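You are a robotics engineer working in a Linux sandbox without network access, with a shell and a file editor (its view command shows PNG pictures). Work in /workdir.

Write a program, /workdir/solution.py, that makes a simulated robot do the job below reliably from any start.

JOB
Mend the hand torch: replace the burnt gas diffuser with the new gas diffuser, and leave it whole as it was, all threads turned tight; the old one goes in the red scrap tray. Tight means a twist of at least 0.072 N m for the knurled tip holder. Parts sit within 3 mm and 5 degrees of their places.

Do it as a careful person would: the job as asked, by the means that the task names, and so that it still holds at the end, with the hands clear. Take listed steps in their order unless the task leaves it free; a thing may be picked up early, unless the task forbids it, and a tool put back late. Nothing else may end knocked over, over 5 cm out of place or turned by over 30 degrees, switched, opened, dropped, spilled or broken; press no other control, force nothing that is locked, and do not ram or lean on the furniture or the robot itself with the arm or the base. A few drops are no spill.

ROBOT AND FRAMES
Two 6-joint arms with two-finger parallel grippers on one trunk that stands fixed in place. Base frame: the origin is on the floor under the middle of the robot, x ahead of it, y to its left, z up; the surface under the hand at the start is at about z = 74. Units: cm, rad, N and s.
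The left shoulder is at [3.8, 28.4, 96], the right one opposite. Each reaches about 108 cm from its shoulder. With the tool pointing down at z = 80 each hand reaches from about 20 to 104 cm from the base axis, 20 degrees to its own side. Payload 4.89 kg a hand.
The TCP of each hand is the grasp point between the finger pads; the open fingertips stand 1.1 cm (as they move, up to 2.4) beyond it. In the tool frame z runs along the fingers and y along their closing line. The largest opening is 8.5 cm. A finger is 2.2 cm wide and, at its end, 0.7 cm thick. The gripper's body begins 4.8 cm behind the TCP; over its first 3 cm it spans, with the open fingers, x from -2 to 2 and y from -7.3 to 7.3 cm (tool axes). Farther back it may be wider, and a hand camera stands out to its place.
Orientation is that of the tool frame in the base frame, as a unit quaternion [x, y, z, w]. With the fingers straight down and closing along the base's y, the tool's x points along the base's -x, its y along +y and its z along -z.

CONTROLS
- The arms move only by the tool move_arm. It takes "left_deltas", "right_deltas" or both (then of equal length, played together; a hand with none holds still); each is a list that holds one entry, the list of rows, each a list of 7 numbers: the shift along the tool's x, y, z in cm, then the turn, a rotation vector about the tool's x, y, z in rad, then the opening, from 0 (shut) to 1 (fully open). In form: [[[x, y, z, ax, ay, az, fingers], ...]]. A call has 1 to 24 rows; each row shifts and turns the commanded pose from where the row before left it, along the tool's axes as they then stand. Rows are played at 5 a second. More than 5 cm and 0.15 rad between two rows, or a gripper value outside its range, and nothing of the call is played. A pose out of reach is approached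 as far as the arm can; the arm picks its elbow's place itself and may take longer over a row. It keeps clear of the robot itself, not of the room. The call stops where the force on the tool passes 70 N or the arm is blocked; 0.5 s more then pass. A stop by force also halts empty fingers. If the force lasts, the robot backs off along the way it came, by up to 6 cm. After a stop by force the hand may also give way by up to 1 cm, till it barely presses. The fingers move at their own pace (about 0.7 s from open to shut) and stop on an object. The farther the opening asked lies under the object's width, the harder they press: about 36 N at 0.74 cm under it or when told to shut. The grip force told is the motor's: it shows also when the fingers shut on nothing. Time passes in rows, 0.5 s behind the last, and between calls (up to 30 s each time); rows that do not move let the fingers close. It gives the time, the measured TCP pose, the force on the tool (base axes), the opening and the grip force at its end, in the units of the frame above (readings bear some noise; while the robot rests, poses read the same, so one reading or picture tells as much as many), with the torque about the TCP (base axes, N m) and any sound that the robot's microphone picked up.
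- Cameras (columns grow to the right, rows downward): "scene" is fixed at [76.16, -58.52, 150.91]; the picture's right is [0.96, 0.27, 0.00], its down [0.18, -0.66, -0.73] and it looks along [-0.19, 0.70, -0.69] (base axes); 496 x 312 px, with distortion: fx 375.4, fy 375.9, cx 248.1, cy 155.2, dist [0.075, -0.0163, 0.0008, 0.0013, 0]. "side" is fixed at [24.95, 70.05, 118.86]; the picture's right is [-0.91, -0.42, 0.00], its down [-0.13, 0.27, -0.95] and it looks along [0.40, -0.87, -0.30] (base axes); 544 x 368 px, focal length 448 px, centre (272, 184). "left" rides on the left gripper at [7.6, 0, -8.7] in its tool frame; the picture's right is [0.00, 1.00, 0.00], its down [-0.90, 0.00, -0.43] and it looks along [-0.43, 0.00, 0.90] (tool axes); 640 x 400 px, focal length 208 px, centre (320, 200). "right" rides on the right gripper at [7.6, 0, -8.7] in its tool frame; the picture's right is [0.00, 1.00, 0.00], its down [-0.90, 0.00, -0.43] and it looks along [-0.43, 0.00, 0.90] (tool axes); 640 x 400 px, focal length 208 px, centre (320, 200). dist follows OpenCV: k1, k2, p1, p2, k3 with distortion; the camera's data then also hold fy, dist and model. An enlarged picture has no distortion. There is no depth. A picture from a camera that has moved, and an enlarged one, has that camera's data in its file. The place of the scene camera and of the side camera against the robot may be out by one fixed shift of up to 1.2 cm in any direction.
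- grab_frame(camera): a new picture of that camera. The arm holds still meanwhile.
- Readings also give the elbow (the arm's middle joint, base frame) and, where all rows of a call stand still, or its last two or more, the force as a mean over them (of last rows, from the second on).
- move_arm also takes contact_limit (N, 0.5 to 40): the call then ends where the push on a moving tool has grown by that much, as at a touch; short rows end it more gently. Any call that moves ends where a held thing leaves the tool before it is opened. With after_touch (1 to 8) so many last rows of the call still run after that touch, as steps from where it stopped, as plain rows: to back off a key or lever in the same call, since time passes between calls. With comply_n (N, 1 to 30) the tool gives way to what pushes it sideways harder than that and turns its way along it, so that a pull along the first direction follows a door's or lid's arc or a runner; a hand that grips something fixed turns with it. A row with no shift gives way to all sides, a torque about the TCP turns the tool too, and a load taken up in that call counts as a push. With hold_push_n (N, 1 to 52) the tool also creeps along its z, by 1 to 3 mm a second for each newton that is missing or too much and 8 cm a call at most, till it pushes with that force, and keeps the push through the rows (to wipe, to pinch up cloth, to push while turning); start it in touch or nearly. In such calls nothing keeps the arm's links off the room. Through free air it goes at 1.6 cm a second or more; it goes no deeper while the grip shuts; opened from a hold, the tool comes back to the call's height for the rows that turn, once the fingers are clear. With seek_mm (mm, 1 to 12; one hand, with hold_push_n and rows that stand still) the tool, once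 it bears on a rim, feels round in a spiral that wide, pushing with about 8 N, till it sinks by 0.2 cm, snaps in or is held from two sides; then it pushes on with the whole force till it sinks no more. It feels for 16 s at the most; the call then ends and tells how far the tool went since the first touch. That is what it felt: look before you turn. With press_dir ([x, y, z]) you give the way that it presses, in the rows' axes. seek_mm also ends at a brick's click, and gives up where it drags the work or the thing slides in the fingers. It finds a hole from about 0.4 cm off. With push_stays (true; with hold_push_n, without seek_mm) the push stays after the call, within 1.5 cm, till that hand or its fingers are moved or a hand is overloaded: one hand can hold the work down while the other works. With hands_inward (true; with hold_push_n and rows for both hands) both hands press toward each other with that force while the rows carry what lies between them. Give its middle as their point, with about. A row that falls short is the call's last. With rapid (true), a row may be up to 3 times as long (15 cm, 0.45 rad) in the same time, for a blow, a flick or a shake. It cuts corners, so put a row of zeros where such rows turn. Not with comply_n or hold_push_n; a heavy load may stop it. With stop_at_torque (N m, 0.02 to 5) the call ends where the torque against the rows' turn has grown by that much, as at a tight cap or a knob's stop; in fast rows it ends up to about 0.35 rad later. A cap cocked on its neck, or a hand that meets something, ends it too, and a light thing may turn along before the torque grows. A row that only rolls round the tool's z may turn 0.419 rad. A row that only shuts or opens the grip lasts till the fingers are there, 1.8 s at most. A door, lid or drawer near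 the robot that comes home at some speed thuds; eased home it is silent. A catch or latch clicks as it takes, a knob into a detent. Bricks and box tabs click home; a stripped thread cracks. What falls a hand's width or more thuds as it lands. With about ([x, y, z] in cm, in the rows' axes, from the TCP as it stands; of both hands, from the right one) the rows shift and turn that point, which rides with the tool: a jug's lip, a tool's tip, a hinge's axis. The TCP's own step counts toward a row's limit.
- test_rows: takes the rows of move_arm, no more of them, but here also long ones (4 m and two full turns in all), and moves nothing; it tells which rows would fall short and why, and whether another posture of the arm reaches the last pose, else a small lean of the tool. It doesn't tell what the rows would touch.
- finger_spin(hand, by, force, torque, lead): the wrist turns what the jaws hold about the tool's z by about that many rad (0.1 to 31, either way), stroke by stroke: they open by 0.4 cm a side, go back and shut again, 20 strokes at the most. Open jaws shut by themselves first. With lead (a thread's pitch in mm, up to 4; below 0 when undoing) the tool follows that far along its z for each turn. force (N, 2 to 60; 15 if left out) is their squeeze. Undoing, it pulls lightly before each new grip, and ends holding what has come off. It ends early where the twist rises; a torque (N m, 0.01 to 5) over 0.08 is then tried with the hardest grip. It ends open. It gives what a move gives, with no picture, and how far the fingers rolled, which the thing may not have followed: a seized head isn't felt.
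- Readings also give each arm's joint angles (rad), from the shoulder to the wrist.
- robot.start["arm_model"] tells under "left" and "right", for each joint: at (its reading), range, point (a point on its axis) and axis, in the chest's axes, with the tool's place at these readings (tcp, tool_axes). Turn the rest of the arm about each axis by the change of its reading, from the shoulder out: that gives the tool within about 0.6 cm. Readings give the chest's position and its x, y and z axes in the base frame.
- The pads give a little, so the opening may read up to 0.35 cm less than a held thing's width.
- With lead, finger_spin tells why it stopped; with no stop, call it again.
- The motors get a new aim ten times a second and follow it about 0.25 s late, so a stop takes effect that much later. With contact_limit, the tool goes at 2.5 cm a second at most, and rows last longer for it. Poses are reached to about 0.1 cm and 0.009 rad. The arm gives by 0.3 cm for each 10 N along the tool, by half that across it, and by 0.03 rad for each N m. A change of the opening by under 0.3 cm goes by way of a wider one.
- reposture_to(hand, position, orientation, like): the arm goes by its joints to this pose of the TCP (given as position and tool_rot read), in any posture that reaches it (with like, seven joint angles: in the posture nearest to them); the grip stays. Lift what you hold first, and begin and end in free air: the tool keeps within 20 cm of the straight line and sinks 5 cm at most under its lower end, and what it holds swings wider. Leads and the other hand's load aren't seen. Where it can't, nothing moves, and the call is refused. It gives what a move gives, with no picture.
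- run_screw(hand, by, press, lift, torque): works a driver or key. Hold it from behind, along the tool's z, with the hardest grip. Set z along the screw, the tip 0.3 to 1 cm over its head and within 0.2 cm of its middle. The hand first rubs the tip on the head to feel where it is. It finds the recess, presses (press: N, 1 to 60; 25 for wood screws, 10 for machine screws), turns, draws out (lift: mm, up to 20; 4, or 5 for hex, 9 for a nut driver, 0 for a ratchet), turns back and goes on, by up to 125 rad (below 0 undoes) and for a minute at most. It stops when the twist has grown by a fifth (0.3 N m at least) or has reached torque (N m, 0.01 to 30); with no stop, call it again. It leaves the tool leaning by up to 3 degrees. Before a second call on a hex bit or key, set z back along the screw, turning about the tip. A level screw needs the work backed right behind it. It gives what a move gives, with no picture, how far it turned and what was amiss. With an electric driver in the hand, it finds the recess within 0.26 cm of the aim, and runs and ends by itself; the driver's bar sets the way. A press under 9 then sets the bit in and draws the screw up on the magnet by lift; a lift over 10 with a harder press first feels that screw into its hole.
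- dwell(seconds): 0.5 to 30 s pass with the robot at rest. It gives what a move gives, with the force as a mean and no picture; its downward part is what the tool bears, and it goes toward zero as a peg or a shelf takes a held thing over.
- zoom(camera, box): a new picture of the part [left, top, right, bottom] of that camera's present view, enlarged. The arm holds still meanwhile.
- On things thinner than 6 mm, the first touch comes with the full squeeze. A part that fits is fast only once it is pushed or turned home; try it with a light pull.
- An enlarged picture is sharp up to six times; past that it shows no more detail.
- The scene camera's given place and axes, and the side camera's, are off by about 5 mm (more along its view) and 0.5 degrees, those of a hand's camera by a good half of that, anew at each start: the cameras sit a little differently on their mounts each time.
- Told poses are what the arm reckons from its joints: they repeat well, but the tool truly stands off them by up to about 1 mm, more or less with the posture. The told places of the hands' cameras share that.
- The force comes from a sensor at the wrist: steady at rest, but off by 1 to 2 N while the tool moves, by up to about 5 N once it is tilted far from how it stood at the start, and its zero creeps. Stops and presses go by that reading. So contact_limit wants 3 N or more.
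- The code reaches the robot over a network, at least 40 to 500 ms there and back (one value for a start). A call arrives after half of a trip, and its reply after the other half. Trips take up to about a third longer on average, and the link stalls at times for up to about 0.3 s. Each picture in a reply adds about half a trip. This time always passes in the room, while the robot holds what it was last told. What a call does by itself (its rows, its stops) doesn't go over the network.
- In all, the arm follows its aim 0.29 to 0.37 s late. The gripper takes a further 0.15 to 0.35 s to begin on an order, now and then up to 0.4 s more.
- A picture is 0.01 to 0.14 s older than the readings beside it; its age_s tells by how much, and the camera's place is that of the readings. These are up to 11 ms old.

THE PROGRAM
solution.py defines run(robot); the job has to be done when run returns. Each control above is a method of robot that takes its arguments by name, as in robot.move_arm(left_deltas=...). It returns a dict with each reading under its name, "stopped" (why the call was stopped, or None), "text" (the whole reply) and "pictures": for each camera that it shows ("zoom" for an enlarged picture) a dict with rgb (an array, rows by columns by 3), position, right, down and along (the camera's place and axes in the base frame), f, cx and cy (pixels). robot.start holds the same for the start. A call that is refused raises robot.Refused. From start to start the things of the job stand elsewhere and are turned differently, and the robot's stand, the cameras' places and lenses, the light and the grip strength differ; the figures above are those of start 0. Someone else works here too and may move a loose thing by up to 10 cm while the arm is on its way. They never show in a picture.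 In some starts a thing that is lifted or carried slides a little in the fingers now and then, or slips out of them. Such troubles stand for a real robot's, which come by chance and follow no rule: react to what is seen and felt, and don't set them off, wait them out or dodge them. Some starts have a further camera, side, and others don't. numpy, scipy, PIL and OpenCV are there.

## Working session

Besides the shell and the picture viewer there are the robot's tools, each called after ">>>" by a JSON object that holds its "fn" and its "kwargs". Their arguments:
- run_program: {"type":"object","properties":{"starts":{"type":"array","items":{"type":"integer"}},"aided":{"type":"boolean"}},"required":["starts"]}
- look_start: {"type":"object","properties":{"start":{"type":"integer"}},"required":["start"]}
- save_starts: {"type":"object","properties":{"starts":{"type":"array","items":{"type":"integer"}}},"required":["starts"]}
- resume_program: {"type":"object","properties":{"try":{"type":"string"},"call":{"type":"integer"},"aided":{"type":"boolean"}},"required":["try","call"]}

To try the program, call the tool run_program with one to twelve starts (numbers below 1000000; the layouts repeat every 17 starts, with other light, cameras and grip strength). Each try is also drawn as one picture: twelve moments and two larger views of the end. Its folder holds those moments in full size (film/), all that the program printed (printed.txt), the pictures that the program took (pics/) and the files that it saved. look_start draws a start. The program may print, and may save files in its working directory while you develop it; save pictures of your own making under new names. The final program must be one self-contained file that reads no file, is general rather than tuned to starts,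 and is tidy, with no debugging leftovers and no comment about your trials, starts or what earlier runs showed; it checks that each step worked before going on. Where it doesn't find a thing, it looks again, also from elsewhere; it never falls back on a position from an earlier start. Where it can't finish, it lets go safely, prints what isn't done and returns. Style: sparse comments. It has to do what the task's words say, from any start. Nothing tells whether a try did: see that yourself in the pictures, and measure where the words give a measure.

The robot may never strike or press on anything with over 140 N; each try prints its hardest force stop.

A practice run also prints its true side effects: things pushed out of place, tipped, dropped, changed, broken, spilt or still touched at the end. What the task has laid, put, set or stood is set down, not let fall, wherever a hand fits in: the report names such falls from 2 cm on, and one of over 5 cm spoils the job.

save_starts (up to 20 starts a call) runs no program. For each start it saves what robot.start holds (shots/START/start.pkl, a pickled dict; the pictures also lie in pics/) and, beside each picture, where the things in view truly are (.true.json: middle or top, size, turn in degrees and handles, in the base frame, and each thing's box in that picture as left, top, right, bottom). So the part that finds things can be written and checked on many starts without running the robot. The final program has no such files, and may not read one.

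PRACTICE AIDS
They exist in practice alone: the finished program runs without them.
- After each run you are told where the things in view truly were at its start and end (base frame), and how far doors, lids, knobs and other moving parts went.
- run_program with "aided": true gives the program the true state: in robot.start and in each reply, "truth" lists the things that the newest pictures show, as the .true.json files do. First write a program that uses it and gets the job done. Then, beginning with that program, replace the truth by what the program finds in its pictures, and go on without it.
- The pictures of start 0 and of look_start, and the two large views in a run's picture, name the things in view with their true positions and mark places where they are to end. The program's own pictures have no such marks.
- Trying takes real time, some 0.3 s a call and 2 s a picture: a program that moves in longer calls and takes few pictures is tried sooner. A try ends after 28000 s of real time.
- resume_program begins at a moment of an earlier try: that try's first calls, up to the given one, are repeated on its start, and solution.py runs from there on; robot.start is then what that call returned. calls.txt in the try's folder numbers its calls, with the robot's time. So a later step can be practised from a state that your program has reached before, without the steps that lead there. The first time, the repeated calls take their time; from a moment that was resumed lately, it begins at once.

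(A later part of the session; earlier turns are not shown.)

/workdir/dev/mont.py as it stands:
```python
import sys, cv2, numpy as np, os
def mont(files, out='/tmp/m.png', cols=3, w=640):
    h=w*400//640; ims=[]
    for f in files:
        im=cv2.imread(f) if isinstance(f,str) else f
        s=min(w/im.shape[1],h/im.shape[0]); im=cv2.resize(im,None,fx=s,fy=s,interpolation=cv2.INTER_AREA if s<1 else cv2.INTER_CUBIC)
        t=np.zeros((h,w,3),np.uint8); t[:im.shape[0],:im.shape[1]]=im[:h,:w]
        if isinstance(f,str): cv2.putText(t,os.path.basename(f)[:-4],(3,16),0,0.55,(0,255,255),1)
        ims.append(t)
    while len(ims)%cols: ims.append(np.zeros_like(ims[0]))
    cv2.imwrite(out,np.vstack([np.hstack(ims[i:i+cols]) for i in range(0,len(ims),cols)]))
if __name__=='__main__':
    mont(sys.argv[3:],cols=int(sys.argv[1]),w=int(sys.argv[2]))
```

```bash
cd /workdir; cp solution.py dev/v15_debug.py; cut -c1-230 runs/015_start3/printed.txt | grep -v "  look\|  place\|confirm" | sed 's/array//g; s/np.float64//g' | sed -n '8,150p'
```

```text
[56 #31] STEP <lambda>
[78 #43]  grip gas shroud True 2.76 34.9 at [70.53 -5.03 90.53] 0.0 -0.01 held [ 0.1  -0.01  5.31]
[80 #44]      move_arm {'contact_limit': 30} p [70.51 -5.1  91.61] F [ 0.7  1.  -1.7] M [ 0.09 -0.04 -0.03] o 2.76  ['heard: pop'] {}
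[82 #46]  lower at [ 72.   -22.    74.02] 0.0
[89 #48]  held gas shroud 0.81 prior 0.28 truth (([ 72.1, -22. ,  81.2]), 1) seen [ 72.08 -22.12  81.17] shift [-0.03 -0.11  0.  ] axis [-0.01  0.   -1.  ] was [-0.01  0.   -1.  ]
[94 #50]      move_arm {'contact_limit': 5.0} p [ 71.99 -21.87  79.3 ] F [ 0.2 -0.2  0.6] M [0.   0.01 0.  ] o 2.76 stopped in row 7 (right hand): touch [] {}
[94 #50]  release ('gas shroud', ([ 71.95, -21.98,  73.99]), ([0., 0., 1.])) F [ 0.2 -0.2  0.6]
[97 #52] STEP <lambda>
[116 #63]  grip tip holder True 1.64 28.2 at [70.52 -5.01 91.41] 0.0 0.0 held [0.05 0.01 2.59]
[182 #64]      finger_spin {'hand': 'right', 'force': 20, 'by': -31, 'lead': -1.25} p [70.5  -5.03 91.7 ] F [-0.6  0.   0.4] M [ 0.01 -0.07 -0.01] o 2.51  [] {'fingers rolled': -15.533, 'strokes': 6}
[241 #65]      finger_spin {'hand': 'right', 'force': 20, 'by': -31, 'lead': -1.25} p [70.43 -5.04 92.5 ] F [-0.9  0.2 -0.6] M [-0.03 -0.12 -0.02] o 1.64 it has come off its thread and is still held [] {'fingers rolled': -12.566, 
[242 #66]  grip tip holder True 1.64 35.7 at [70.43 -5.04 92.49] 2.96 0.01 held [0.05 0.02 2.58]
[246 #69]  lower at [ 68.   -34.    74.02] 0.0
Trouble: the tip holder slipped out of the fingers.
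[279 #82]  grip tip holder False 0.84 0.6 at [70.47 -5.09 91.47] 0.01 0.0 held 
[284 #87]   identify tip holder [ 67.25 -33.5   74.02] 0.77 [ 66.92 -32.58  74.85] [-0.39  0.91 -0.16]
[289 #89]   identify tip holder [ 66.92 -32.58  74.02] 0.74 [ 66.91 -32.62  74.75] [-0.41  0.9  -0.15]
[292 #91]  triangulate tip holder 0.68 [ 66.91 -32.65  74.69] [-0.4   0.9  -0.18] truth (([ 67. , -32.5,  74.7]), 101)
[292 #91] located tip holder [ 66.91 -32.65  74.69] [-0.4   0.9  -0.18]
[300 #95]  grip tip holder True 1.64 28.5 at [ 67.26 -33.46  76.63] -1.15 -0.0 held [-1.17 -0.01  1.56]
[302 #97]  lower at [ 60.   -34.    74.02] 0.0
[307 #99]  held tip holder 0.73 prior 0.46 truth (([ 59.9, -33.9,  77.8]), 91) seen [ 59.87 -34.03  77.84] shift [ 0.11 -0.07 -0.  ] axis [0.98 0.   0.18] was [0.98 0.   0.18]
[313 #101]      move_arm {'contact_limit': 5.0} p [ 61.36 -34.    76.59] F [0.  0.3 0.7] M [-0.04 -0.02  0.  ] o 1.64 stopped in row 7 (right hand): touch [] {}
[313 #101]  release ('tip holder', ([ 62.11, -34.06,  74.86]), ([-1.,  0.,  0.])) F [0.  0.3 0.7]
[316 #103] STEP scrap
[334 #112]  grip burnt gas diffuser True 1.95 27.0 at [70.47 -5.08 89.59] 0.0 -0.0 held [-0.   -0.    2.77]
[341 #116]  lower at [58.4   7.   74.42] 0.0
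[344 #118]  held burnt gas diffuser 0.78 prior 0.41 truth (([58.4,  7. , 78.4]), 1) seen [58.43  6.91 78.4 ] shift [-0.07 -0.08  0.  ] axis [-0.  0. -1.] was [-0.  0. -1.]
[349 #120]      move_arm {'contact_limit': 5.0} p [58.35  7.   77.18] F [-0.4  0.3  0.8] M [-0.03 -0.07 -0.01] o 1.95 stopped in row 7 (right hand): touch [] {}
[349 #120]  release ('burnt gas diffuser', ([58.4 ,  6.92, 74.41]), ([0.01, 0.  , 1.  ])) F [-0.4  0.3  0.8]
[357 #126]   identify burnt gas diffuser [58.41  6.92 74.42] 0.9 [58.36  6.91 75.4 ] [-0.  0.  1.]
[360 #128]  triangulate burnt gas diffuser 0.88 [58.35  6.91 75.38] [-0. -0.  1.] truth (([58.4,  7. , 75.4]), 0)
[360 #128] located burnt gas diffuser [58.35  6.91 75.38] [0. 0. 1.]
[360 #128] STEP fit_diffuser
[365 #130]   identify new gas diffuser [ 71.59 -10.88  74.02] 0.84 [ 71.61 -10.93  74.98] [ 0.03 -1.    0.03]
[368 #132]  triangulate new gas diffuser 0.9 [ 71.61 -10.95  75.  ] [ 0.02 -1.    0.02] truth (([ 71.7, -10.8,  74.9]), 90)
[368 #132] located new gas diffuser [ 71.61 -10.95  75.  ] [ 0.02 -1.    0.02]
[379 #137]  grip new gas diffuser True 2.01 27.8 at [ 71.8  -10.98  77.48] 0.02 0.4 held [-0.8   1.    2.37]
[381 #139]  lower at [ 66.   -28.    74.02] -1.2
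[388 #141]  held new gas diffuser 0.81 prior 0.31 truth (([ 66. , -28. ,  77.8]), 91) seen [ 65.97 -28.09  77.84] shift [-0.16 -0.06  0.  ] axis [ 0.   -1.   -0.02] was [ 0.   -1.   -0.02]
[394 #144]      move_arm {'contact_limit': 5.0} p [ 66.09 -28.04  77.46] F [-0.8  0.  -0.7] M [ 0.07 -0.05 -0.08] o 2.01 stopped in row 3 (right hand): touch [] {}
[394 #144]  release ('new gas diffuser', ([ 66.95, -27.67,  74.9 ]), ([-0.93, -0.37,  0.02])) F [-0.8  0.  -0.7]
[399 #148]   identify new gas diffuser [ 66.02 -28.04  74.02] 0.86 [ 65.97 -27.99  74.95] [ 0.93  0.37 -0.01]
[402 #150]  triangulate new gas diffuser 0.85 [ 65.98 -28.    74.9 ] [-0.93 -0.37  0.02] truth (([ 66. , -27.9,  74.9]), 90)
[402 #150] located new gas diffuser [ 65.98 -28.    74.9 ] [-0.93 -0.37  0.02]
[413 #155]  grip new gas diffuser True 1.8 36.3 at [ 64.56 -28.6   76.58] 0.38 -0.79 held [-0.59 -0.    3.  ]
[415 #157]  lower at [ 70.   -36.    74.02] 2.4
[422 #159]  held new gas diffuser 0.92 prior 0.55 truth (([ 70. , -36. ,  78.1]), 2) seen [ 70.07 -36.19  77.85] shift [-0.06  0.08  0.32] axis [ 0.61  0.   -0.79] was [ 0.69  0.   -0.72]
[428 #161]      move_arm {'contact_limit': 5.0} p [ 68.91 -34.83  76.9 ] F [-0.3  0.   3.8] M [0.15 0.1  0.01] o 1.8 stopped in row 7 (right hand): touch [] {}
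[428 #161]  release ('new gas diffuser', ([ 70.07, -35.99,  73.88]), ([-0.01,  0.  ,  1.  ])) F [-0.3  0.   3.8]
[433 #165]   identify new gas diffuser [ 70.06 -35.99  74.02] 0.95 [ 69.96 -35.89  75.01] [ 0. -0.  1.]
[437 #167]  triangulate new gas diffuser 0.92 [ 69.95 -35.89  74.95] [-0. -0.  1.] truth (([ 70. , -35.8,  75. ]), 0)
[437 #167] located new gas diffuser [ 69.95 -35.89  74.95] [0. 0. 1.]
[447 #172]  grip new gas diffuser True 1.83 35.9 at [ 69.99 -35.88  76.61] 0.78 -0.0 held [0.04 0.   2.66]
[455 #176]  held new gas diffuser 0.69 prior 0.55 truth (([70.5, -5.1, 92.3]), 0) seen [70.47 -5.22 92.22] shift [-0.02 -0.05 -0.  ] axis [ 0. -0. -1.] was [ 0. -0. -1.]
[466 #181]      move_arm {'contact_limit': 5.0} p [70.47 -5.07 89.41] F [-0.2  0.1  1.2] M [ 0.   -0.05 -0.01] o 1.83 stopped in row 15 (right hand): touch [] {}
[466 #181]  release ('new gas diffuser', ([70.44, -5.13, 86.75]), ([0., 0., 1.])) F [-0.2  0.1  1.2]
[475 #188] STEP fit_holder
[479 #190]   identify tip holder [ 60.02 -34.06  74.02] 0.71 [ 59.96 -34.1   74.86] [-1.    0.01  0.04]
[482 #192]  triangulate tip holder 0.72 [ 60.01 -34.13  74.8 ] [-1.    0.02  0.01] truth (([ 60.1, -34. ,  74.8]), 90)
[482 #192] located tip holder [ 60.01 -34.13  74.8 ] [-1.    0.02  0.01]
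[496 #200]  grip tip holder True 1.64 28.7 at [ 61.18 -34.13  76.57] -0.02 0.0 held [-0.92 -0.    1.79]
[498 #202]  lower at [ 56.   -36.    74.02] 0.0
[501 #204]  held tip holder 0.77 prior 0.46 truth (([ 56. , -36. ,  77.8]), 91) seen [ 55.9  -36.08  77.87] shift [ 0.06 -0.1  -0.  ] axis [ 1.    0.   -0.01] was [ 1.    0.   -0.01]
[506 #206]      move_arm {'contact_limit': 5.0} p [ 57.24 -35.93  76.59] F [-0.5  0.5  1.1] M [-0.07 -0.09 -0.01] o 1.64 stopped in row 7 (right hand): touch [] {}
[506 #206]  release ('tip holder', ([ 58.12, -36.04,  74.81]), ([-1., -0.,  0.])) F [-0.5  0.5  1.1]
[511 #210]   identify tip holder [ 56.03 -36.04  74.02] 0.71 [ 56.03 -35.98  74.84] [-1.    0.    0.03]
[514 #212]  triangulate tip holder 0.77 [ 56.08 -35.98  74.7 ] [-1.    0.    0.02] truth (([ 56.1, -35.9,  74.8]), 90)
[514 #212] located tip holder [ 56.08 -35.98  74.7 ] [-1.    0.    0.02]
[528 #220]  grip tip holder True 1.64 25.3 at [ 57.29 -36.    76.69] -0.0 0.0 held [-0.88 -0.    2.02]
[530 #222]  lower at [ 52.   -34.    74.02] -0.4
[534 #224]  held tip holder 0.78 prior 0.42 truth (([ 52., -34.,  78.]), 91) seen [ 52.01 -34.08  77.9 ] shift [-0.01 -0.12  0.  ] axis [ 1.    0.   -0.01] was [ 1.    0.   -0.01]
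[539 #226]      move_arm {'contact_limit': 5.0} p [ 53.11 -34.37  76.68] F [-1.1  0.4  0.9] M [-0.06 -0.16 -0.01] o 1.64 stopped in row 7 (right hand): touch [] {}
[539 #226]  release ('tip holder', ([ 53.91, -34.84,  74.67]), ([-0.92,  0.39, -0.  ])) F [-1.1  0.4  0.9]
[544 #230]   identify tip holder [ 51.99 -34.02  74.02] 0.77 [ 51.97 -33.99  74.75] [-0.92  0.39  0.01]
[547 #232]  triangulate tip holder 0.71 [ 51.98 -34.    74.72] [-0.92  0.4   0.01] truth (([ 52. , -33.9,  74.8]), 90)
[547 #232] located tip holder [ 51.98 -34.    74.72] [-0.92  0.4   0.01]
[562 #240]  grip tip holder True 1.64 29.7 at [ 53.18 -34.49  76.61] -0.41 0.0 held [-0.8  -0.    1.91]
[564 #242]  lower at [ 50.   -34.    74.02] -0.8
[568 #244]  held tip holder 0.78 prior 0.39 truth (([ 50. , -34. ,  77.9]), 91) seen [ 49.97 -34.09  77.89] shift [-0.08 -0.09  0.  ] axis [ 1.    0.   -0.01] was [ 1.    0.   -0.01]
[574 #246]      move_arm {'contact_limit': 5.0} p [ 50.94 -34.84  76.63] F [-1.   0.3  1.1] M [-0.05 -0.17 -0.02] o 1.64 stopped in row 7 (right hand): touch [] {}
[574 #246]  release ('tip holder', ([ 51.49, -35.55,  74.73]), ([-0.7 ,  0.72,  0.  ])) F [-1.   0.3  1.1]
[578 #250]   identify tip holder [ 50.04 -34.05  74.02] 0.78 [ 49.97 -34.05  74.74] [-0.69  0.72  0.  ]
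[582 #252]  triangulate tip holder 0.77 [ 49.96 -34.04  74.78] [-0.7   0.72  0.03] truth (([ 50.1, -34. ,  74.8]), 90)
[582 #252] located tip holder [ 49.96 -34.04  74.78] [-0.7   0.72  0.03]
[599 #259]  grip tip holder True 1.64 24.0 at [ 49.57 -33.6   76.44] 2.34 0.95 held [0.18 0.   3.17]
[601 #261]  lower at [ 60.   -34.    74.02] 0.0
[608 #263]  held tip holder 0.81 prior 0.52 truth (([ 60. , -34. ,  79.1]), 2) seen [ 59.98 -34.09  79.12] shift [-0.02 -0.09 -0.  ] axis [-0.56 -0.   -0.83] was [-0.56 -0.   -0.83]
[614 #265]      move_arm {'contact_limit': 5.0} p [ 58.36 -33.87  76.74] F [-1.9 -0.6  1.7] M [ 0.06 -0.22  0.01] o 1.64 stopped in row 7 (right hand): touch [] {}
[614 #265]  release ('tip holder', ([ 60.03, -33.96,  74.04]), ([-0.01, -0.  ,  1.  ])) F [-1.9 -0.6  1.7]
Trouble: the tip holder could not be taken from its top.
[624 #271]   identify tip holder [ 60.02 -33.97  74.02] 0.77 [ 59.96 -33.94  76.14] [-0. -0.  1.]
[627 #273]  triangulate tip holder 0.77 [ 59.97 -33.95  76.05] [0. 0. 1.] truth (([ 60. , -33.8,  76.1]), 0)
[627 #273] located tip holder [ 59.97 -33.95  76.05] [0. 0. 1.]
[640 #281]  grip tip holder True 1.61 28.7 at [ 59.93 -34.    76.62] 0.79 -0.0 held [-0.06 -0.01  2.66]
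[644 #283]      move_arm {} p [ 60.58 -32.31 100.86] F [-1.1  0.8  0.3] M [-0.1  -0.16 -0.03] o 0.68 stopped in row 10 (right hand): the held thing left the tool ['heard: thud'] {}
Trouble: the tip holder slipped out of the fingers.
[663 #292]  grip tip holder False 0.84 0.5 at [70.5  -5.12 91.89] 0.0 0.01 held 
[668 #297]   identify tip holder [ 62.75 -37.5   74.02] 0.71 [ 63.33 -38.46  74.77] [ 0.66 -0.75  0.03]
[673 #299]   identify tip holder [ 63.33 -38.46  74.02] 0.74 [ 63.28 -38.36  74.89] [ 0.66 -0.75  0.02]
[676 #301]  triangulate tip holder 0.74 [ 63.32 -38.4   74.77] [ 0.66 -0.75  0.02] truth (([ 63.3, -38.3,  74.8]), 89)
[676 #301] located tip holder [ 63.32 -38.4   74.77] [ 0.66 -0.75  0.02]
[686 #305]  grip tip holder True 1.64 22.9 at [ 62.56 -37.49  76.58] 2.29 -0.0 held [-0.9  -0.    1.84]
[688 #307]  lower at [ 68.   -36.    74.02] 0.0
[694 #309]  held tip holder 0.78 prior 0.44 truth (([ 68.1, -35.9,  77.9]), 92) seen [ 68.02 -36.07  77.84] shift [ 0.03 -0.11  0.  ] axis [ 1.    0.   -0.02] was [ 1.    0.   -0.02]
[700 #311]      move_arm {'contact_limit': 5.0} p [ 69.21 -35.93  76.57] F [-1.4  0.2  1.1] M [-0.06 -0.16  0.  ] o 1.64 stopped in row 7 (right hand): touch [] {}
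[700 #311]  release ('tip holder', ([ 70.12, -36.03,  74.74]), ([-1.,  0., -0.])) F [-1.4  0.2  1.1]
[705 #315]   identify tip holder [ 68.03 -36.03  74.02] 0.76 [ 68.05 -36.01  74.75] [-1.   -0.    0.02]
[708 #317]  triangulate tip holder 0.77 [ 68.04 -36.01  74.79] [-1.    0.    0.01] truth (([ 68.1, -35.9,  74.8]), 89)
[708 #317] located tip holder [ 68.04 -36.01  74.79] [-1.    0.    0.01]
[719 #323]  grip tip holder True 1.64 29.4 at [ 69.22 -36.01  76.65] -0.0 0.01 held [-0.92 -0.01  1.88]
[721 #325]  lower at [ 64.   -34.    74.02] 0.0
[725 #327]  held tip holder 0.78 prior 0.47 truth (([ 64. , -34. ,  77.9]), 91) seen [ 63.93 -34.06  77.87] shift [ 0.05 -0.09  0.  ] axis [ 1.  0. -0.] was [ 1.  0. -0.]
[730 #329]      move_arm {'contact_limit': 5.0} p [ 65.23 -33.93  76.66] F [-0.8  0.3  1.1] M [-0.08 -0.11 -0.01] o 1.61 stopped in row 7 (right hand): touch [] {}
[730 #329]  release ('tip holder', ([ 66.12, -34.03,  74.79]), ([-1.  ,  0.  , -0.01])) F [-0.8  0.3  1.1]
[734 #333]   identify tip holder [ 64.03 -34.02  74.02] 0.72 [ 64.06 -33.99  74.84] [-1.    0.    0.04]
[738 #335]  triangulate tip holder 0.78 [ 64.08 -34.    74.77] [-1.    0.01  0.04] truth (([ 64.2, -33.9,  74.8]), 89)
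[738 #335] located tip holder [ 64.08 -34.    74.77] [-1.    0.01  0.04]
[751 #343]  grip tip holder True 1.64 25.1 at [ 65.28 -33.97  76.67] -0.0 0.0 held [-0.88 -0.01  1.98]
[753 #345]  lower at [ 60.   -36.    74.02] 0.0
[757 #347]  held tip holder 0.74 prior 0.5 truth (([ 60.1, -36. ,  77.9]), 92) seen [ 60.06 -36.07  77.9 ] shift [-0.01 -0.08  0.  ] axis [ 1.    0.   -0.04] was [ 1.    0.   -0.04]
[762 #349]      move_arm {'contact_limit': 5.0} p [ 61.08 -35.93  76.68] F [-0.9  0.3  1.5] M [-0.05 -0.16 -0.02] o 1.64 stopped in row 7 (right hand): touch [] {}
[762 #349]  release ('tip holder', ([ 62.06, -36.01,  74.74]), ([-1.  ,  0.01, -0.  ])) F [-0.9  0.3  1.5]
[766 #353]   identify tip holder [ 59.97 -35.99  74.02] 0.77 [ 59.99 -36.02  74.76] [-1.    0.01  0.02]
[769 #355]  triangulate tip holder 0.77 [ 59.96 -36.02  74.84] [-1.    0.01 -0.  ] truth (([ 60. , -35.9,  74.8]), 89)
[769 #355] located tip holder [ 59.96 -36.02  74.84] [-1.    0.01 -0.  ]
[784 #363]  grip tip holder True 1.64 24.0 at [ 59.71 -36.07  76.69] -0.01 -0.62 held [-0.83  0.    2.86]
[786 #364]      move_arm {} p [ 59.63 -35.99  82.73] F [-2.1 -1.2  0.8] M [ 0.12 -0.17  0.03] o 0.84 stopped in row 6 (right hand): the held thing left the tool [] {}
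Trouble: the tip holder slipped out of the fingers.
[808 #375]  grip tip holder False 0.78 1.0 at [70.46 -5.09 91.9 ] -0.0 0.0 held 
[813 #380]   identify tip holder [ 60.5  -35.75  74.02] 0.72 [ 59.66 -35.72  74.79] [-0.98  0.03 -0.18]
[818 #382]   identify tip holder [ 59.66 -35.72  74.02] 0.76 [ 59.64 -35.76  74.74] [-0.98  0.05 -0.19]
[821 #384]  triangulate tip holder 0.77 [ 59.63 -35.78  74.69] [-0.98  0.05 -0.19] truth (([ 59.7, -35.7,  74.7]), 101)
[821 #384] located tip holder [ 59.63 -35.78  74.69] [-0.98  0.05 -0.19]
[833 #391]  grip tip holder True 1.61 27.8 at [ 60.64 -35.82  76.62] -0.05 0.0 held [-1.05 -0.01  1.53]
[835 #393]  lower at [ 56.   -34.    74.02] 0.0
[838 #395]  held tip holder 0.73 prior 0.48 truth (([ 56.1, -34.1,  77.9]), 91) seen [ 56.04 -34.14  77.89] shift [-0.   -0.09 -0.  ] axis [0.98 0.01 0.19] was [0.98 0.01 0.19]
[843 #397]      move_arm {'contact_limit': 5.0} p [ 57.32 -33.87  76.57] F [-0.3 -0.1  1. ] M [-0.01 -0.1  -0.02] o 1.61 stopped in row 7 (right hand): touch [] {}
[843 #397]  release ('tip holder', ([ 58.07, -33.98,  74.87]), ([-1.  ,  0.01, -0.  ])) F [-0.3 -0.1  1. ]
[848 #401]   identify tip holder [ 55.98 -33.97  74.02] 0.72 [ 56.03 -34.12  74.72] [-1.    0.02  0.  ]
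[851 #403]  triangulate tip holder 0.74 [ 55.97 -34.12  74.9 ] [-1.    0.01  0.03] truth (([ 56.1, -34. ,  74.8]), 89)
[851 #403] located tip holder [ 55.97 -34.12  74.9 ] [-1.    0.01  0.03]
[865 #411]  grip tip holder True 1.55 23.9 at [ 55.69 -34.15  76.92] -0.01 -0.61 held [-0.74 -0.    3.08]
```

```bash
cd /workdir; for s in 0 7; do grep "Trouble\|held \|seek\|mount" runs/015_start$s/printed.txt | cut -c1-230 | sed 's/array//g'; done
```

```text
[39 #24] mount 8 [65.43 -0.08 93.3 ] [-0.06  0.02  0.43] [-1.63 -0.43  1.98] 0.005
[73 #40]  grip gas shroud True 2.76 35.5 at [65.43 -0.06 90.55] -0.0 -0.0 held [-0.    0.01  5.25]
[82 #45]  held gas shroud 0.77 prior 0.41 truth (([ 70.1, -19.9,  80.9]), 0) seen [ 70.03 -19.95  80.96] shift [-0.06 -0.04  0.07] axis [ 0.01 -0.   -1.  ] was [-0. -0. -1.]
[107 #59]  grip tip holder True 1.64 29.0 at [65.43 -0.08 91.48] 0.0 -0.01 held [ 0.02 -0.01  2.58]
[231 #61]      finger_spin {'hand': 'right', 'force': 20, 'by': -31, 'lead': -1.25} p [65.51 -0.09 92.54] F [-0.2  0.  -0.6] M [-0.02 -0.02  0.  ] o 1.64 it has come off its thread and is still held [] {'fingers rolled': -12.566, 
[232 #62]  grip tip holder True 1.64 36.4 at [65.51 -0.09 92.54] 3.14 -0.0 held [ 0.02 -0.02  2.58]
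[247 #68]  held tip holder 0.82 prior 0.57 truth (([74.1, -9.8, 79. ]), 0) seen [74.02 -9.88 79.04] shift [ 0.03 -0.02  0.06] axis [ 0.01  0.01 -1.  ] was [-0.01  0.01 -1.  ]
[269 #79]  grip burnt gas diffuser True 1.96 27.4 at [65.46 -0.07 89.64] 0.0 0.0 held [0.03 0.   2.74]
[278 #85]  held burnt gas diffuser 0.76 prior 0.56 truth (([53.6, 11.8, 78.4]), 0) seen [53.49 11.75 78.49] shift [ 0.04 -0.04  0.  ] axis [ 0. -0. -1.] was [ 0. -0. -1.]
[314 #107]  grip new gas diffuser True 1.93 28.5 at [63.15 -9.48 76.71] -0.79 -0.0 held [-0.06 -0.    2.63]
[321 #111]  held new gas diffuser 0.72 prior 0.57 truth (([65.5, -0.1, 92.2]), 0) seen [65.41 -0.18 92.3 ] shift [ 0.06 -0.02  0.  ] axis [-0.  0. -1.] was [-0.  0. -1.]
[358 #134]  grip tip holder True 1.56 23.6 at [73.97 -9.97 76.78] -0.0 0.0 held [ 0.04 -0.    2.65]
[365 #138]  held tip holder 0.77 prior 0.61 truth (([65.5,  0. , 93.3]), 0) seen [65.49 -0.13 93.39] shift [ 0.   -0.05  0.  ] axis [ 0.  0. -1.] was [ 0.  0. -1.]
[380 #149]  grip tip holder True 1.56 25.2 at [65.42 -0.05 92.05] 0.01 -0.01 held [0.   0.01 2.65]
[516 #167]  grip gas shroud True 2.76 35.3 at [ 69.99 -19.87  79.16] -0.0 -0.0 held [0.06 0.01 5.04]
[523 #171]  held gas shroud 0.72 prior 0.54 truth (([65.5, -0.1, 98.5]), 0) seen [65.42 -0.16 98.64] shift [ 0.02 -0.03  0.  ] axis [-0. -0. -1.] was [-0. -0. -1.]
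[32 #20] mount 6 [75.42 -0.06 93.21] [-0.35 -0.3   0.39] [-0.36  0.66  5.55] 0.008
[64 #37]  grip gas shroud True 2.75 38.8 at [75.41 -0.09 90.42] 0.01 -0.0 held [0.   0.   5.21]
[73 #42]  held gas shroud 0.67 prior 0.66 truth (([ 74.1, -11.9,  81. ]), 0) seen [ 74.01 -11.91  80.98] shift [-0.01  0.   -0.  ] axis [-0. -0. -1.] was [-0. -0. -1.]
[99 #58]  grip tip holder True 1.63 31.6 at [75.45 -0.11 91.41] -0.0 0.0 held [ 0.03 -0.01  2.6 ]
[224 #60]      finger_spin {'hand': 'right', 'force': 20, 'by': -31, 'lead': -1.25} p [75.5  -0.03 92.45] F [ 0.  -0.5 -0.2] M [0.08 0.02 0.  ] o 1.63 it has come off its thread and is still held [] {'fingers rolled': -12.566, 'st
[225 #61]  grip tip holder True 1.63 39.8 at [75.5  -0.03 92.45] 2.96 0.01 held [ 0.03 -0.03  2.6 ]
[238 #67]  held tip holder 0.85 prior 0.56 truth (([ 72.2, -27.9,  79.2]), 1) seen [ 72.2  -27.93  79.05] shift [-0.03  0.02  0.15] axis [ 0. -0. -1.] was [ 0.    0.01 -1.  ]
[266 #84]  grip burnt gas diffuser True 1.96 28.8 at [75.42 -0.04 89.61] -0.0 -0.01 held [ 0.02 -0.01  2.79]
[275 #90]  held burnt gas diffuser 0.73 prior 0.61 truth (([63.5, 11.9, 78.5]), 1) seen [63.4  11.86 78.44] shift [0.02 0.03 0.  ] axis [-0.01  0.01 -1.  ] was [-0.01  0.01 -1.  ]
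[307 #112]  grip new gas diffuser True 1.96 31.7 at [ 63.55 -13.52  77.36] -0.26 -0.0 held [-0.25  0.01  2.57]
[314 #116]  held new gas diffuser 0.7 prior 0.66 truth (([75.5,  0. , 92.2]), 0) seen [75.37 -0.1  92.19] shift [ 0.02  0.02 -0.  ] axis [-0.   -0.01 -1.  ] was [-0.   -0.01 -1.  ]
[349 #140]  grip tip holder True 1.6 27.4 at [ 71.81 -28.03  76.8 ] 0.79 -0.0 held [-0.08 -0.    2.74]
[356 #144]  held tip holder 0.76 prior 0.61 truth (([75.5,  0. , 93.2]), 0) seen [75.37 -0.04 93.3 ] shift [0.09 0.01 0.  ] axis [-0.  0. -1.] was [-0.  0. -1.]
[374 #158]  grip tip holder True 1.56 34.4 at [75.44 -0.08 91.92] 0.01 0.0 held [0.02 0.   2.61]
[505 #176]  grip gas shroud True 2.72 38.7 at [ 73.97 -11.99  79.03] -0.79 0.0 held [-0.05  0.    5.01]
[512 #180]  held gas shroud 0.6 prior 0.51 truth (([75.4,  0. , 98.5]), 0) seen [75.31 -0.05 98.51] shift [ 0.1  -0.01 -0.  ] axis [ 0. -0. -1.] was [ 0. -0. -1.]
```

```bash
cd /workdir; cut -c1-230 runs/015_start3/printed.txt | grep -v "  look\|  place\|confirm" | sed 's/array//g; s/np.float64//g' | sed -n '151,260p' | grep -v "identify\|located"; grep -n "" runs/015_start3/calls.txt | sed -n '68,76p'
```

```text
[866 #412]      move_arm {} p [ 55.71 -34.2   78.3 ] F [-1.4 -2.   1.2] M [ 0.2  -0.08  0.12] o 0.0 stopped in row 3 (right hand): the held thing left the tool [] {}
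Trouble: the tip holder slipped out of the fingers.
[892 #426]  grip tip holder False 0.78 2.3 at [70.55 -5.02 91.81] 0.0 -0.0 held 
[905 #435]  triangulate tip holder 0.74 [ 56.55 -34.36  74.79] [-1.   -0.05  0.03] truth (([ 56.6, -34.2,  74.8]), 89)
[917 #442]  grip tip holder True 1.64 28.5 at [ 57.88 -34.18  76.54] 0.05 0.0 held [-0.76 -0.    1.8 ]
[919 #444]  lower at [ 52.   -34.    74.02] -0.4
[922 #446]  held tip holder 0.79 prior 0.43 truth (([ 52. , -34.1,  77.9]), 91) seen [ 51.97 -34.16  77.88] shift [-0.01 -0.11  0.  ] axis [ 1.    0.   -0.02] was [ 1.    0.   -0.02]
[927 #448]      move_arm {'contact_limit': 5.0} p [ 53.19 -34.37  76.58] F [-0.8 -0.2  1.6] M [ 0.02 -0.15 -0.02] o 1.64 stopped in row 7 (right hand): touch [] {}
[927 #448]  release ('tip holder', ([ 53.9 , -34.78,  74.8 ]), ([-0.92,  0.39, -0.01])) F [-0.8 -0.2  1.6]
[935 #454]  triangulate tip holder 0.77 [ 52.02 -33.98  74.79] [-0.92  0.39  0.02] truth (([ 52.1, -33.9,  74.8]), 89)
[944 #459]  grip tip holder True 1.64 23.4 at [ 53.14 -34.46  76.68] -0.4 0.0 held [-0.87 -0.    1.93]
[946 #461]  lower at [ 52.   -30.    74.02] -0.4
[950 #463]  held tip holder 0.81 prior 0.49 truth (([ 52. , -30. ,  77.9]), 91) seen [ 51.93 -30.07  77.85] shift [ 0.03 -0.06  0.  ] axis [ 1.    0.   -0.02] was [ 1.    0.   -0.02]
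[955 #465]      move_arm {'contact_limit': 5.0} p [ 53.2  -30.43  76.68] F [-0.8 -0.4  1.8] M [ 0.06 -0.12 -0.02] o 1.64 stopped in row 7 (right hand): touch [] {}
[955 #465]  release ('tip holder', ([ 53.98, -30.83,  74.77]), ([-0.92,  0.39, -0.  ])) F [-0.8 -0.4  1.8]
[963 #471]  triangulate tip holder 0.75 [ 52.01 -30.07  74.81] [-0.91  0.41  0.02] truth (([ 52.1, -30. ,  74.8]), 90)
[982 #480]  grip tip holder True 1.61 23.6 at [ 51.5  -29.82  76.59] 2.72 0.95 held [0.05 0.   3.22]
[984 #482]  lower at [ 62.   -34.    74.02] 0.0
[992 #485]  held tip holder 0.76 prior 0.52 truth (([ 62. , -33.9,  79.1]), 2) seen [ 62.   -34.05  79.09] shift [ 0.  -0.1  0. ] axis [-0.56 -0.   -0.83] was [-0.56 -0.   -0.83]
[998 #487]      move_arm {'contact_limit': 5.0} p [ 60.28 -33.85  76.71] F [-1.8 -1.2  1.9] M [ 0.15 -0.12  0.06] o 1.61 stopped in row 7 (right hand): touch [] {}
[998 #487]  release ('tip holder', ([ 62.05, -33.96,  74.02]), ([0.  , 0.01, 1.  ])) F [-1.8 -1.2  1.9]
[1006 #493]  triangulate tip holder 0.72 [ 62.   -33.96  76.1 ] [ 0. -0.  1.] truth (([ 62. , -33.8,  76.1]), 0)
[1019 #501]  grip tip holder True 1.64 25.4 at [ 62.02 -33.95  76.77] -0.78 -0.01 held [ 0.03 -0.01  2.76]
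[1027 #505]  held tip holder 0.82 prior 0.42 truth (([70.4, -5.1, 93.4]), 0) seen [70.38 -5.21 93.36] shift [ 0.1  -0.08 -0.  ] axis [-0.01  0.   -1.  ] was [-0.01  0.   -1.  ]
[1036 #510]      move_arm {'contact_limit': 5.0} p [70.6  -5.05 92.08] F [-0.7  0.   1.5] M [ 0.01 -0.1  -0.03] o 1.64 stopped in row 5 (right hand): touch [] {}
[1036 #510]  release ('tip holder', ([70.48, -5.14, 89.32]), ([0.01, 0.  , 1.  ])) F [-0.7  0.   1.5]
[1050 #521]  grip tip holder True 1.64 30.0 at [70.41 -5.03 91.9 ] 0.0 0.0 held [-0.07 -0.    2.58]
[1113 #522]      finger_spin {'hand': 'right', 'force': 20, 'by': 31, 'lead': 1.25, 'torque': 0.11} p [70.48 -5.05 91.55] F [-0.7 -0.1  1.2] M [ 0.02 -0.11 -0.03] o 2.51  [] {'fingers rolled': 17.977, 'strokes': 7}
[1159 #523]      finger_spin {'hand': 'right', 'force': 20, 'by': 31, 'lead': 1.25, 'torque': 0.11} p [70.55 -5.02 91.47] F [-1.4 -0.3  1.1] M [ 0.02 -0.21 -0.02] o 2.51 the twist at the wrist rose to the torque asked for [] {'fin
[1159 #523]  release None F [-1.4 -0.3  1.1]
[1168 #530] STEP fit_shroud
[1175 #534]  triangulate gas shroud 0.84 [ 71.93 -21.95  77.97] [ 0. -0.  1.] truth (([ 72. , -21.8,  78. ]), 0)
[1190 #542]  grip gas shroud True 2.73 35.3 at [ 71.95 -22.03  79.01] 0.79 0.01 held [-0.07 -0.01  5.04]
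[1197 #546]  held gas shroud 0.47 prior 0.29 truth (([70.5, -5. , 96.2]), 1) seen [70.2  -5.1  97.73] shift [ 0.26 -0.    0.83] axis [ 0.1   0.01 -1.  ] was [ 0.01  0.   -1.  ]
[1207 #551]      move_arm {'contact_limit': 5.0} p [70.83 -5.07 96.31] F [-0.9  0.2  1.8] M [ 0.07 -0.17 -0.02] o 2.73 stopped in row 15 (right hand): touch [] {}
[1215 #552]      move_arm {'hold_push_n': 10, 'seek_mm': 4} p [70.58 -5.04 92.59] F [-2.8  1.   3.1] M [ 0.02 -0.18 -0.01] o 2.67 stopped in row 2 (right hand): it sank and bears again, or is held from two sides ['heard: snap'] {'
[1221 #553]      move_arm {'hold_push_n': 10, 'seek_mm': 4} p [70.61 -5.03 92.55] F [-1.6 -0.3  1.3] M [ 0.07 -0.08 -0.02] o 2.67 stopped in row 2 (right hand): it sank and bears again, or is held from two sides [] {'the right too
[1227 #554]      move_arm {'hold_push_n': 10, 'seek_mm': 4} p [70.6  -5.04 92.51] F [0.  0.1 1.7] M [ 0.07 -0.09 -0.02] o 2.67 stopped in row 2 (right hand): it sank and bears again, or is held from two sides [] {'the right tool w
[1230 #555]      move_arm {} p [ 70.87  -5.2  100.37] F [-0.8 -0.4  0.1] M [ 0.06 -0.11 -0.03] o 2.67  ['heard: pop'] {}
Trouble: the gas shroud did not go on.
[1237 #559]  held gas shroud 0.5 prior 0.29 truth (([70.7, -5. , 97. ]), 1) seen [69.98 -4.99 98.04] shift [0.43 0.05 0.44] axis [ 0.1  0.  -1. ] was [ 0.1   0.01 -1.  ]
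[1249 #564]      move_arm {'contact_limit': 5.0} p [71.18 -5.08 94.21] F [-1.6  0.1  1.4] M [ 0.   -0.13 -0.01] o 2.67 stopped in row 24 (right hand): touch [] {}
[1256 #565]      move_arm {'hold_push_n': 10, 'seek_mm': 4} p [70.7  -5.06 92.44] F [-3.4 -0.1  2. ] M [ 0.02 -0.15  0.  ] o 2.67 stopped in row 2 (right hand): it sank and bears again, or is held from two sides ['heard: snap'] {'
[1273 #566]      move_arm {'hold_push_n': 10, 'seek_mm': 4} p [70.87 -5.03 92.15] F [4.9 5.3 6.6] M [ 0.12 -0.25  0.13] o 2.67  [] {'the right tool went since the first touch': [0.16, 0.0, -0.3]}
[1278 #567]      move_arm {'hold_push_n': 10, 'seek_mm': 4} p [70.9  -5.01 92.13] F [-1.6  0.   1.8] M [-0.05 -0.12 -0.04] o 2.67 stopped in row 2 (right hand): it sank and bears again, or is held from two sides [] {'the right too
[1281 #568]      move_arm {} p [ 71.39  -5.19 100.73] F [-1.   0.   0.4] M [ 0.01 -0.16 -0.02] o 2.67  ['heard: pop'] {}
Trouble: the gas shroud did not go on.
[1288 #572]  held gas shroud 0.51 prior 0.37 truth (([70.9, -5.1, 97.8]), 1) seen [70.41 -5.1  98.82] shift [ 0.04 -0.01 -0.35] axis [ 0.16  0.01 -0.99] was [ 0.1  0.  -1. ]
[1299 #576]      move_arm {'contact_limit': 5.0} p [71.39 -5.13 93.54] F [-1.6  0.2  1.2] M [ 0.04 -0.1  -0.01] o 2.67 stopped in row 24 (right hand): touch [] {}
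[1305 #577]      move_arm {'hold_push_n': 10, 'seek_mm': 4} p [70.96 -5.04 92.1 ] F [-1.7  0.6  2.4] M [-0.02 -0.18  0.  ] o 2.67 stopped in row 2 (right hand): it sank and bears again, or is held from two sides ['heard: snap'] {'
[1322 #578]      move_arm {'hold_push_n': 10, 'seek_mm': 4} p [71.05 -5.01 91.91] F [  0.  -10.   10.4] M [-0.01 -0.01  0.02] o 2.67  [] {'the right tool went since the first touch': [0.06, 0.03, -0.2]}
[1329 #579]      move_arm {'hold_push_n': 10, 'seek_mm': 4} p [71.08 -5.01 91.89] F [-2.4 -0.4  1.4] M [ 0.04 -0.16 -0.01] o 2.67 stopped in row 2 (right hand): it sank and bears again, or is held from two sides [] {'the right too
[1332 #580]      move_arm {} p [ 71.53  -5.21 100.32] F [-1.1  0.2 -0.5] M [-0.03 -0.17 -0.03] o 2.67  ['heard: pop'] {}
Trouble: the gas shroud did not go on.
[1338 #584]  held gas shroud 0.37 prior 0.34 truth (([70.9, -5.1, 97.7]), 0) seen [70.51 -5.14 98.55] shift [ 0.   -0.03  0.  ] axis [ 0.16  0.01 -0.99] was [ 0.16  0.01 -0.99]
[1346 #587]      move_arm {'contact_limit': 5.0} p [71.41 -5.11 97.07] F [-1.   0.4  1.1] M [-0.03 -0.13 -0.02] o 2.67 stopped in row 12 (right hand): touch [] {}
[1350 #588]      move_arm {'hold_push_n': 10, 'seek_mm': 4} p [71.39 -5.22 95.42] F [-0.6  0.2  1.9] M [ 0.02 -0.11 -0.01] o 2.67 stopped in row 2 (right hand): it sank and bears again, or is held from two sides [] {'the right too
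[1356 #589]      move_arm {'hold_push_n': 10, 'seek_mm': 4} p [71.06 -5.05 91.84] F [-0.9  0.   1.8] M [-0.04 -0.09 -0.02] o 2.67 stopped in row 2 (right hand): it sank and bears again, or is held from two sides ['heard: snap'] {'
[1372 #590]      move_arm {'hold_push_n': 10, 'seek_mm': 4} p [71.06 -5.05 91.75] F [-0.7  0.4  1.5] M [-0.08 -0.09 -0.01] o 2.67 stopped in row 2 (right hand): it sank and bears again, or is held from two sides [] {'the right too
[1375 #591]      move_arm {} p [ 71.49  -5.14 100.34] F [-0.5  0.6 -0.5] M [-0.07 -0.08  0.  ] o 2.67  ['heard: pop'] {}
Trouble: the gas shroud did not go on.
[1382 #595]  held gas shroud 0.35 prior 0.35 truth (([70.9, -5.2, 97.8]), 1) seen [70.42 -5.14 98.48] shift [ 0.01  0.   -0.  ] axis [ 0.16  0.01 -0.99] was [ 0.16  0.01 -0.99]
[1389 #598]      move_arm {'contact_limit': 5.0} p [71.47 -5.12 96.88] F [-0.7  0.1 -0.2] M [ 0.01 -0.13 -0.03] o 2.67 stopped in row 13 (right hand): touch [] {}
[1394 #599]      move_arm {'hold_push_n': 10, 'seek_mm': 4} p [71.41 -5.09 93.02] F [-3.   0.2  0.5] M [-0.01 -0.03 -0.03] o 2.67 stopped in row 2 (right hand): it sank and bears again, or is held from two sides [] {'the right too
[1399 #600]      move_arm {'hold_push_n': 10, 'seek_mm': 4} p [71.07 -5.04 91.73] F [-1.1  0.2  1. ] M [-0.02 -0.15  0.01] o 2.67 stopped in row 2 (right hand): it sank and bears again, or is held from two sides ['heard: snap'] {'
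[1404 #601]      move_arm {'hold_push_n': 10, 'seek_mm': 4} p [71.08 -5.03 91.72] F [-1.4 -0.4  1.4] M [-0.04 -0.13 -0.01] o 2.67 stopped in row 2 (right hand): it sank and bears again, or is held from two sides [] {'the right too
[1407 #602]      move_arm {} p [ 71.43  -5.09 100.3 ] F [-0.7  0.  -0.3] M [ 0.01 -0.12 -0.04] o 2.67  ['heard: pop'] {}
Trouble: the gas shroud did not go on.
[1414 #606]  held gas shroud 0.39 prior 0.34 truth (([70.8, -5.1, 97.9]), 1) seen [70.45 -5.12 98.52] shift [-0.01 -0.04 -0.  ] axis [ 0.16  0.01 -0.99] was [ 0.16  0.01 -0.99]
[1425 #611]      move_arm {'contact_limit': 5.0} p [71.43 -5.18 95.26] F [-1.8  0.6  2. ] M [-0.04 -0.08  0.  ] o 2.67 stopped in row 20 (right hand): touch [] {}
[1432 #612]      move_arm {'hold_push_n': 10, 'seek_mm': 4} p [71.09 -5.03 91.68] F [-1.5  0.5  1.1] M [-0.08 -0.14 -0.03] o 2.67 stopped in row 2 (right hand): it sank and bears again, or is held from two sides ['heard: snap'] {'
[1434 #613]      move_arm {'hold_push_n': 20} p [71.08 -5.04 91.68] F [-0.6 -0.4 20.3] M [-0.22  0.03 -0.01] o 2.67  [] {}
[1434 #613]  release ('gas shroud', ([70.16, -4.97, 85.84]), ([-0.01, -0.  ,  1.  ])) F [-0.6 -0.4 20.3]
[1445 #620] STEP scrap
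[1452 #626]  triangulate burnt gas diffuser 0.9 [58.35  6.91 75.4 ] [-0.  0.  1.] truth (([58.4,  7. , 75.4]), 0)
The torch is mended.
[1457 #627] cpu 102
68:68 246.0 s move_arm
69:69 246.2 s grab_frame
70:70 253.4 s move_arm
71:71 256.6 s move_arm
72:72 258.3 s move_arm
73:73 261.7 s move_arm
74:74 263.2 s move_arm
75:75 267.7 s move_arm
76:76 269.0 s move_arm
```

```bash
cd /workdir; python3 dev/mont.py 3 560 runs/015_start3/d{546,559,572,048,263,159}_held.jpg; ls runs/015_start3/pics | grep png | tail -32 | tr '\n' ' '; grep mount runs/015_start3/printed.txt | head -1
```

```text
487_right.png 489_zoom.png 496_zoom.png 498_zoom.png 501_zoom.png 505_right.png 507_zoom.png 513_zoom.png 515_zoom.png 523_zoom.png 527_right.png 530_zoom.png 536_zoom.png 538_zoom.png 544_zoom.png 551_zoom.png 575_zoom.png 577_zoom.png 580_zoom.png 582_zoom.png 588_zoom.png 594_zoom.png 608_zoom.png 621_zoom.png 634_zoom.png 646_zoom.png 657_zoom.png 669_zoom.png 671_zoom.png 674_right.png 676_zoom.png 678_zoom.png [40 #24] mount 8 [70.47 -5.12 93.22] [0.05 0.18 0.26] [1.48 4.36 8.84] 0.005
```

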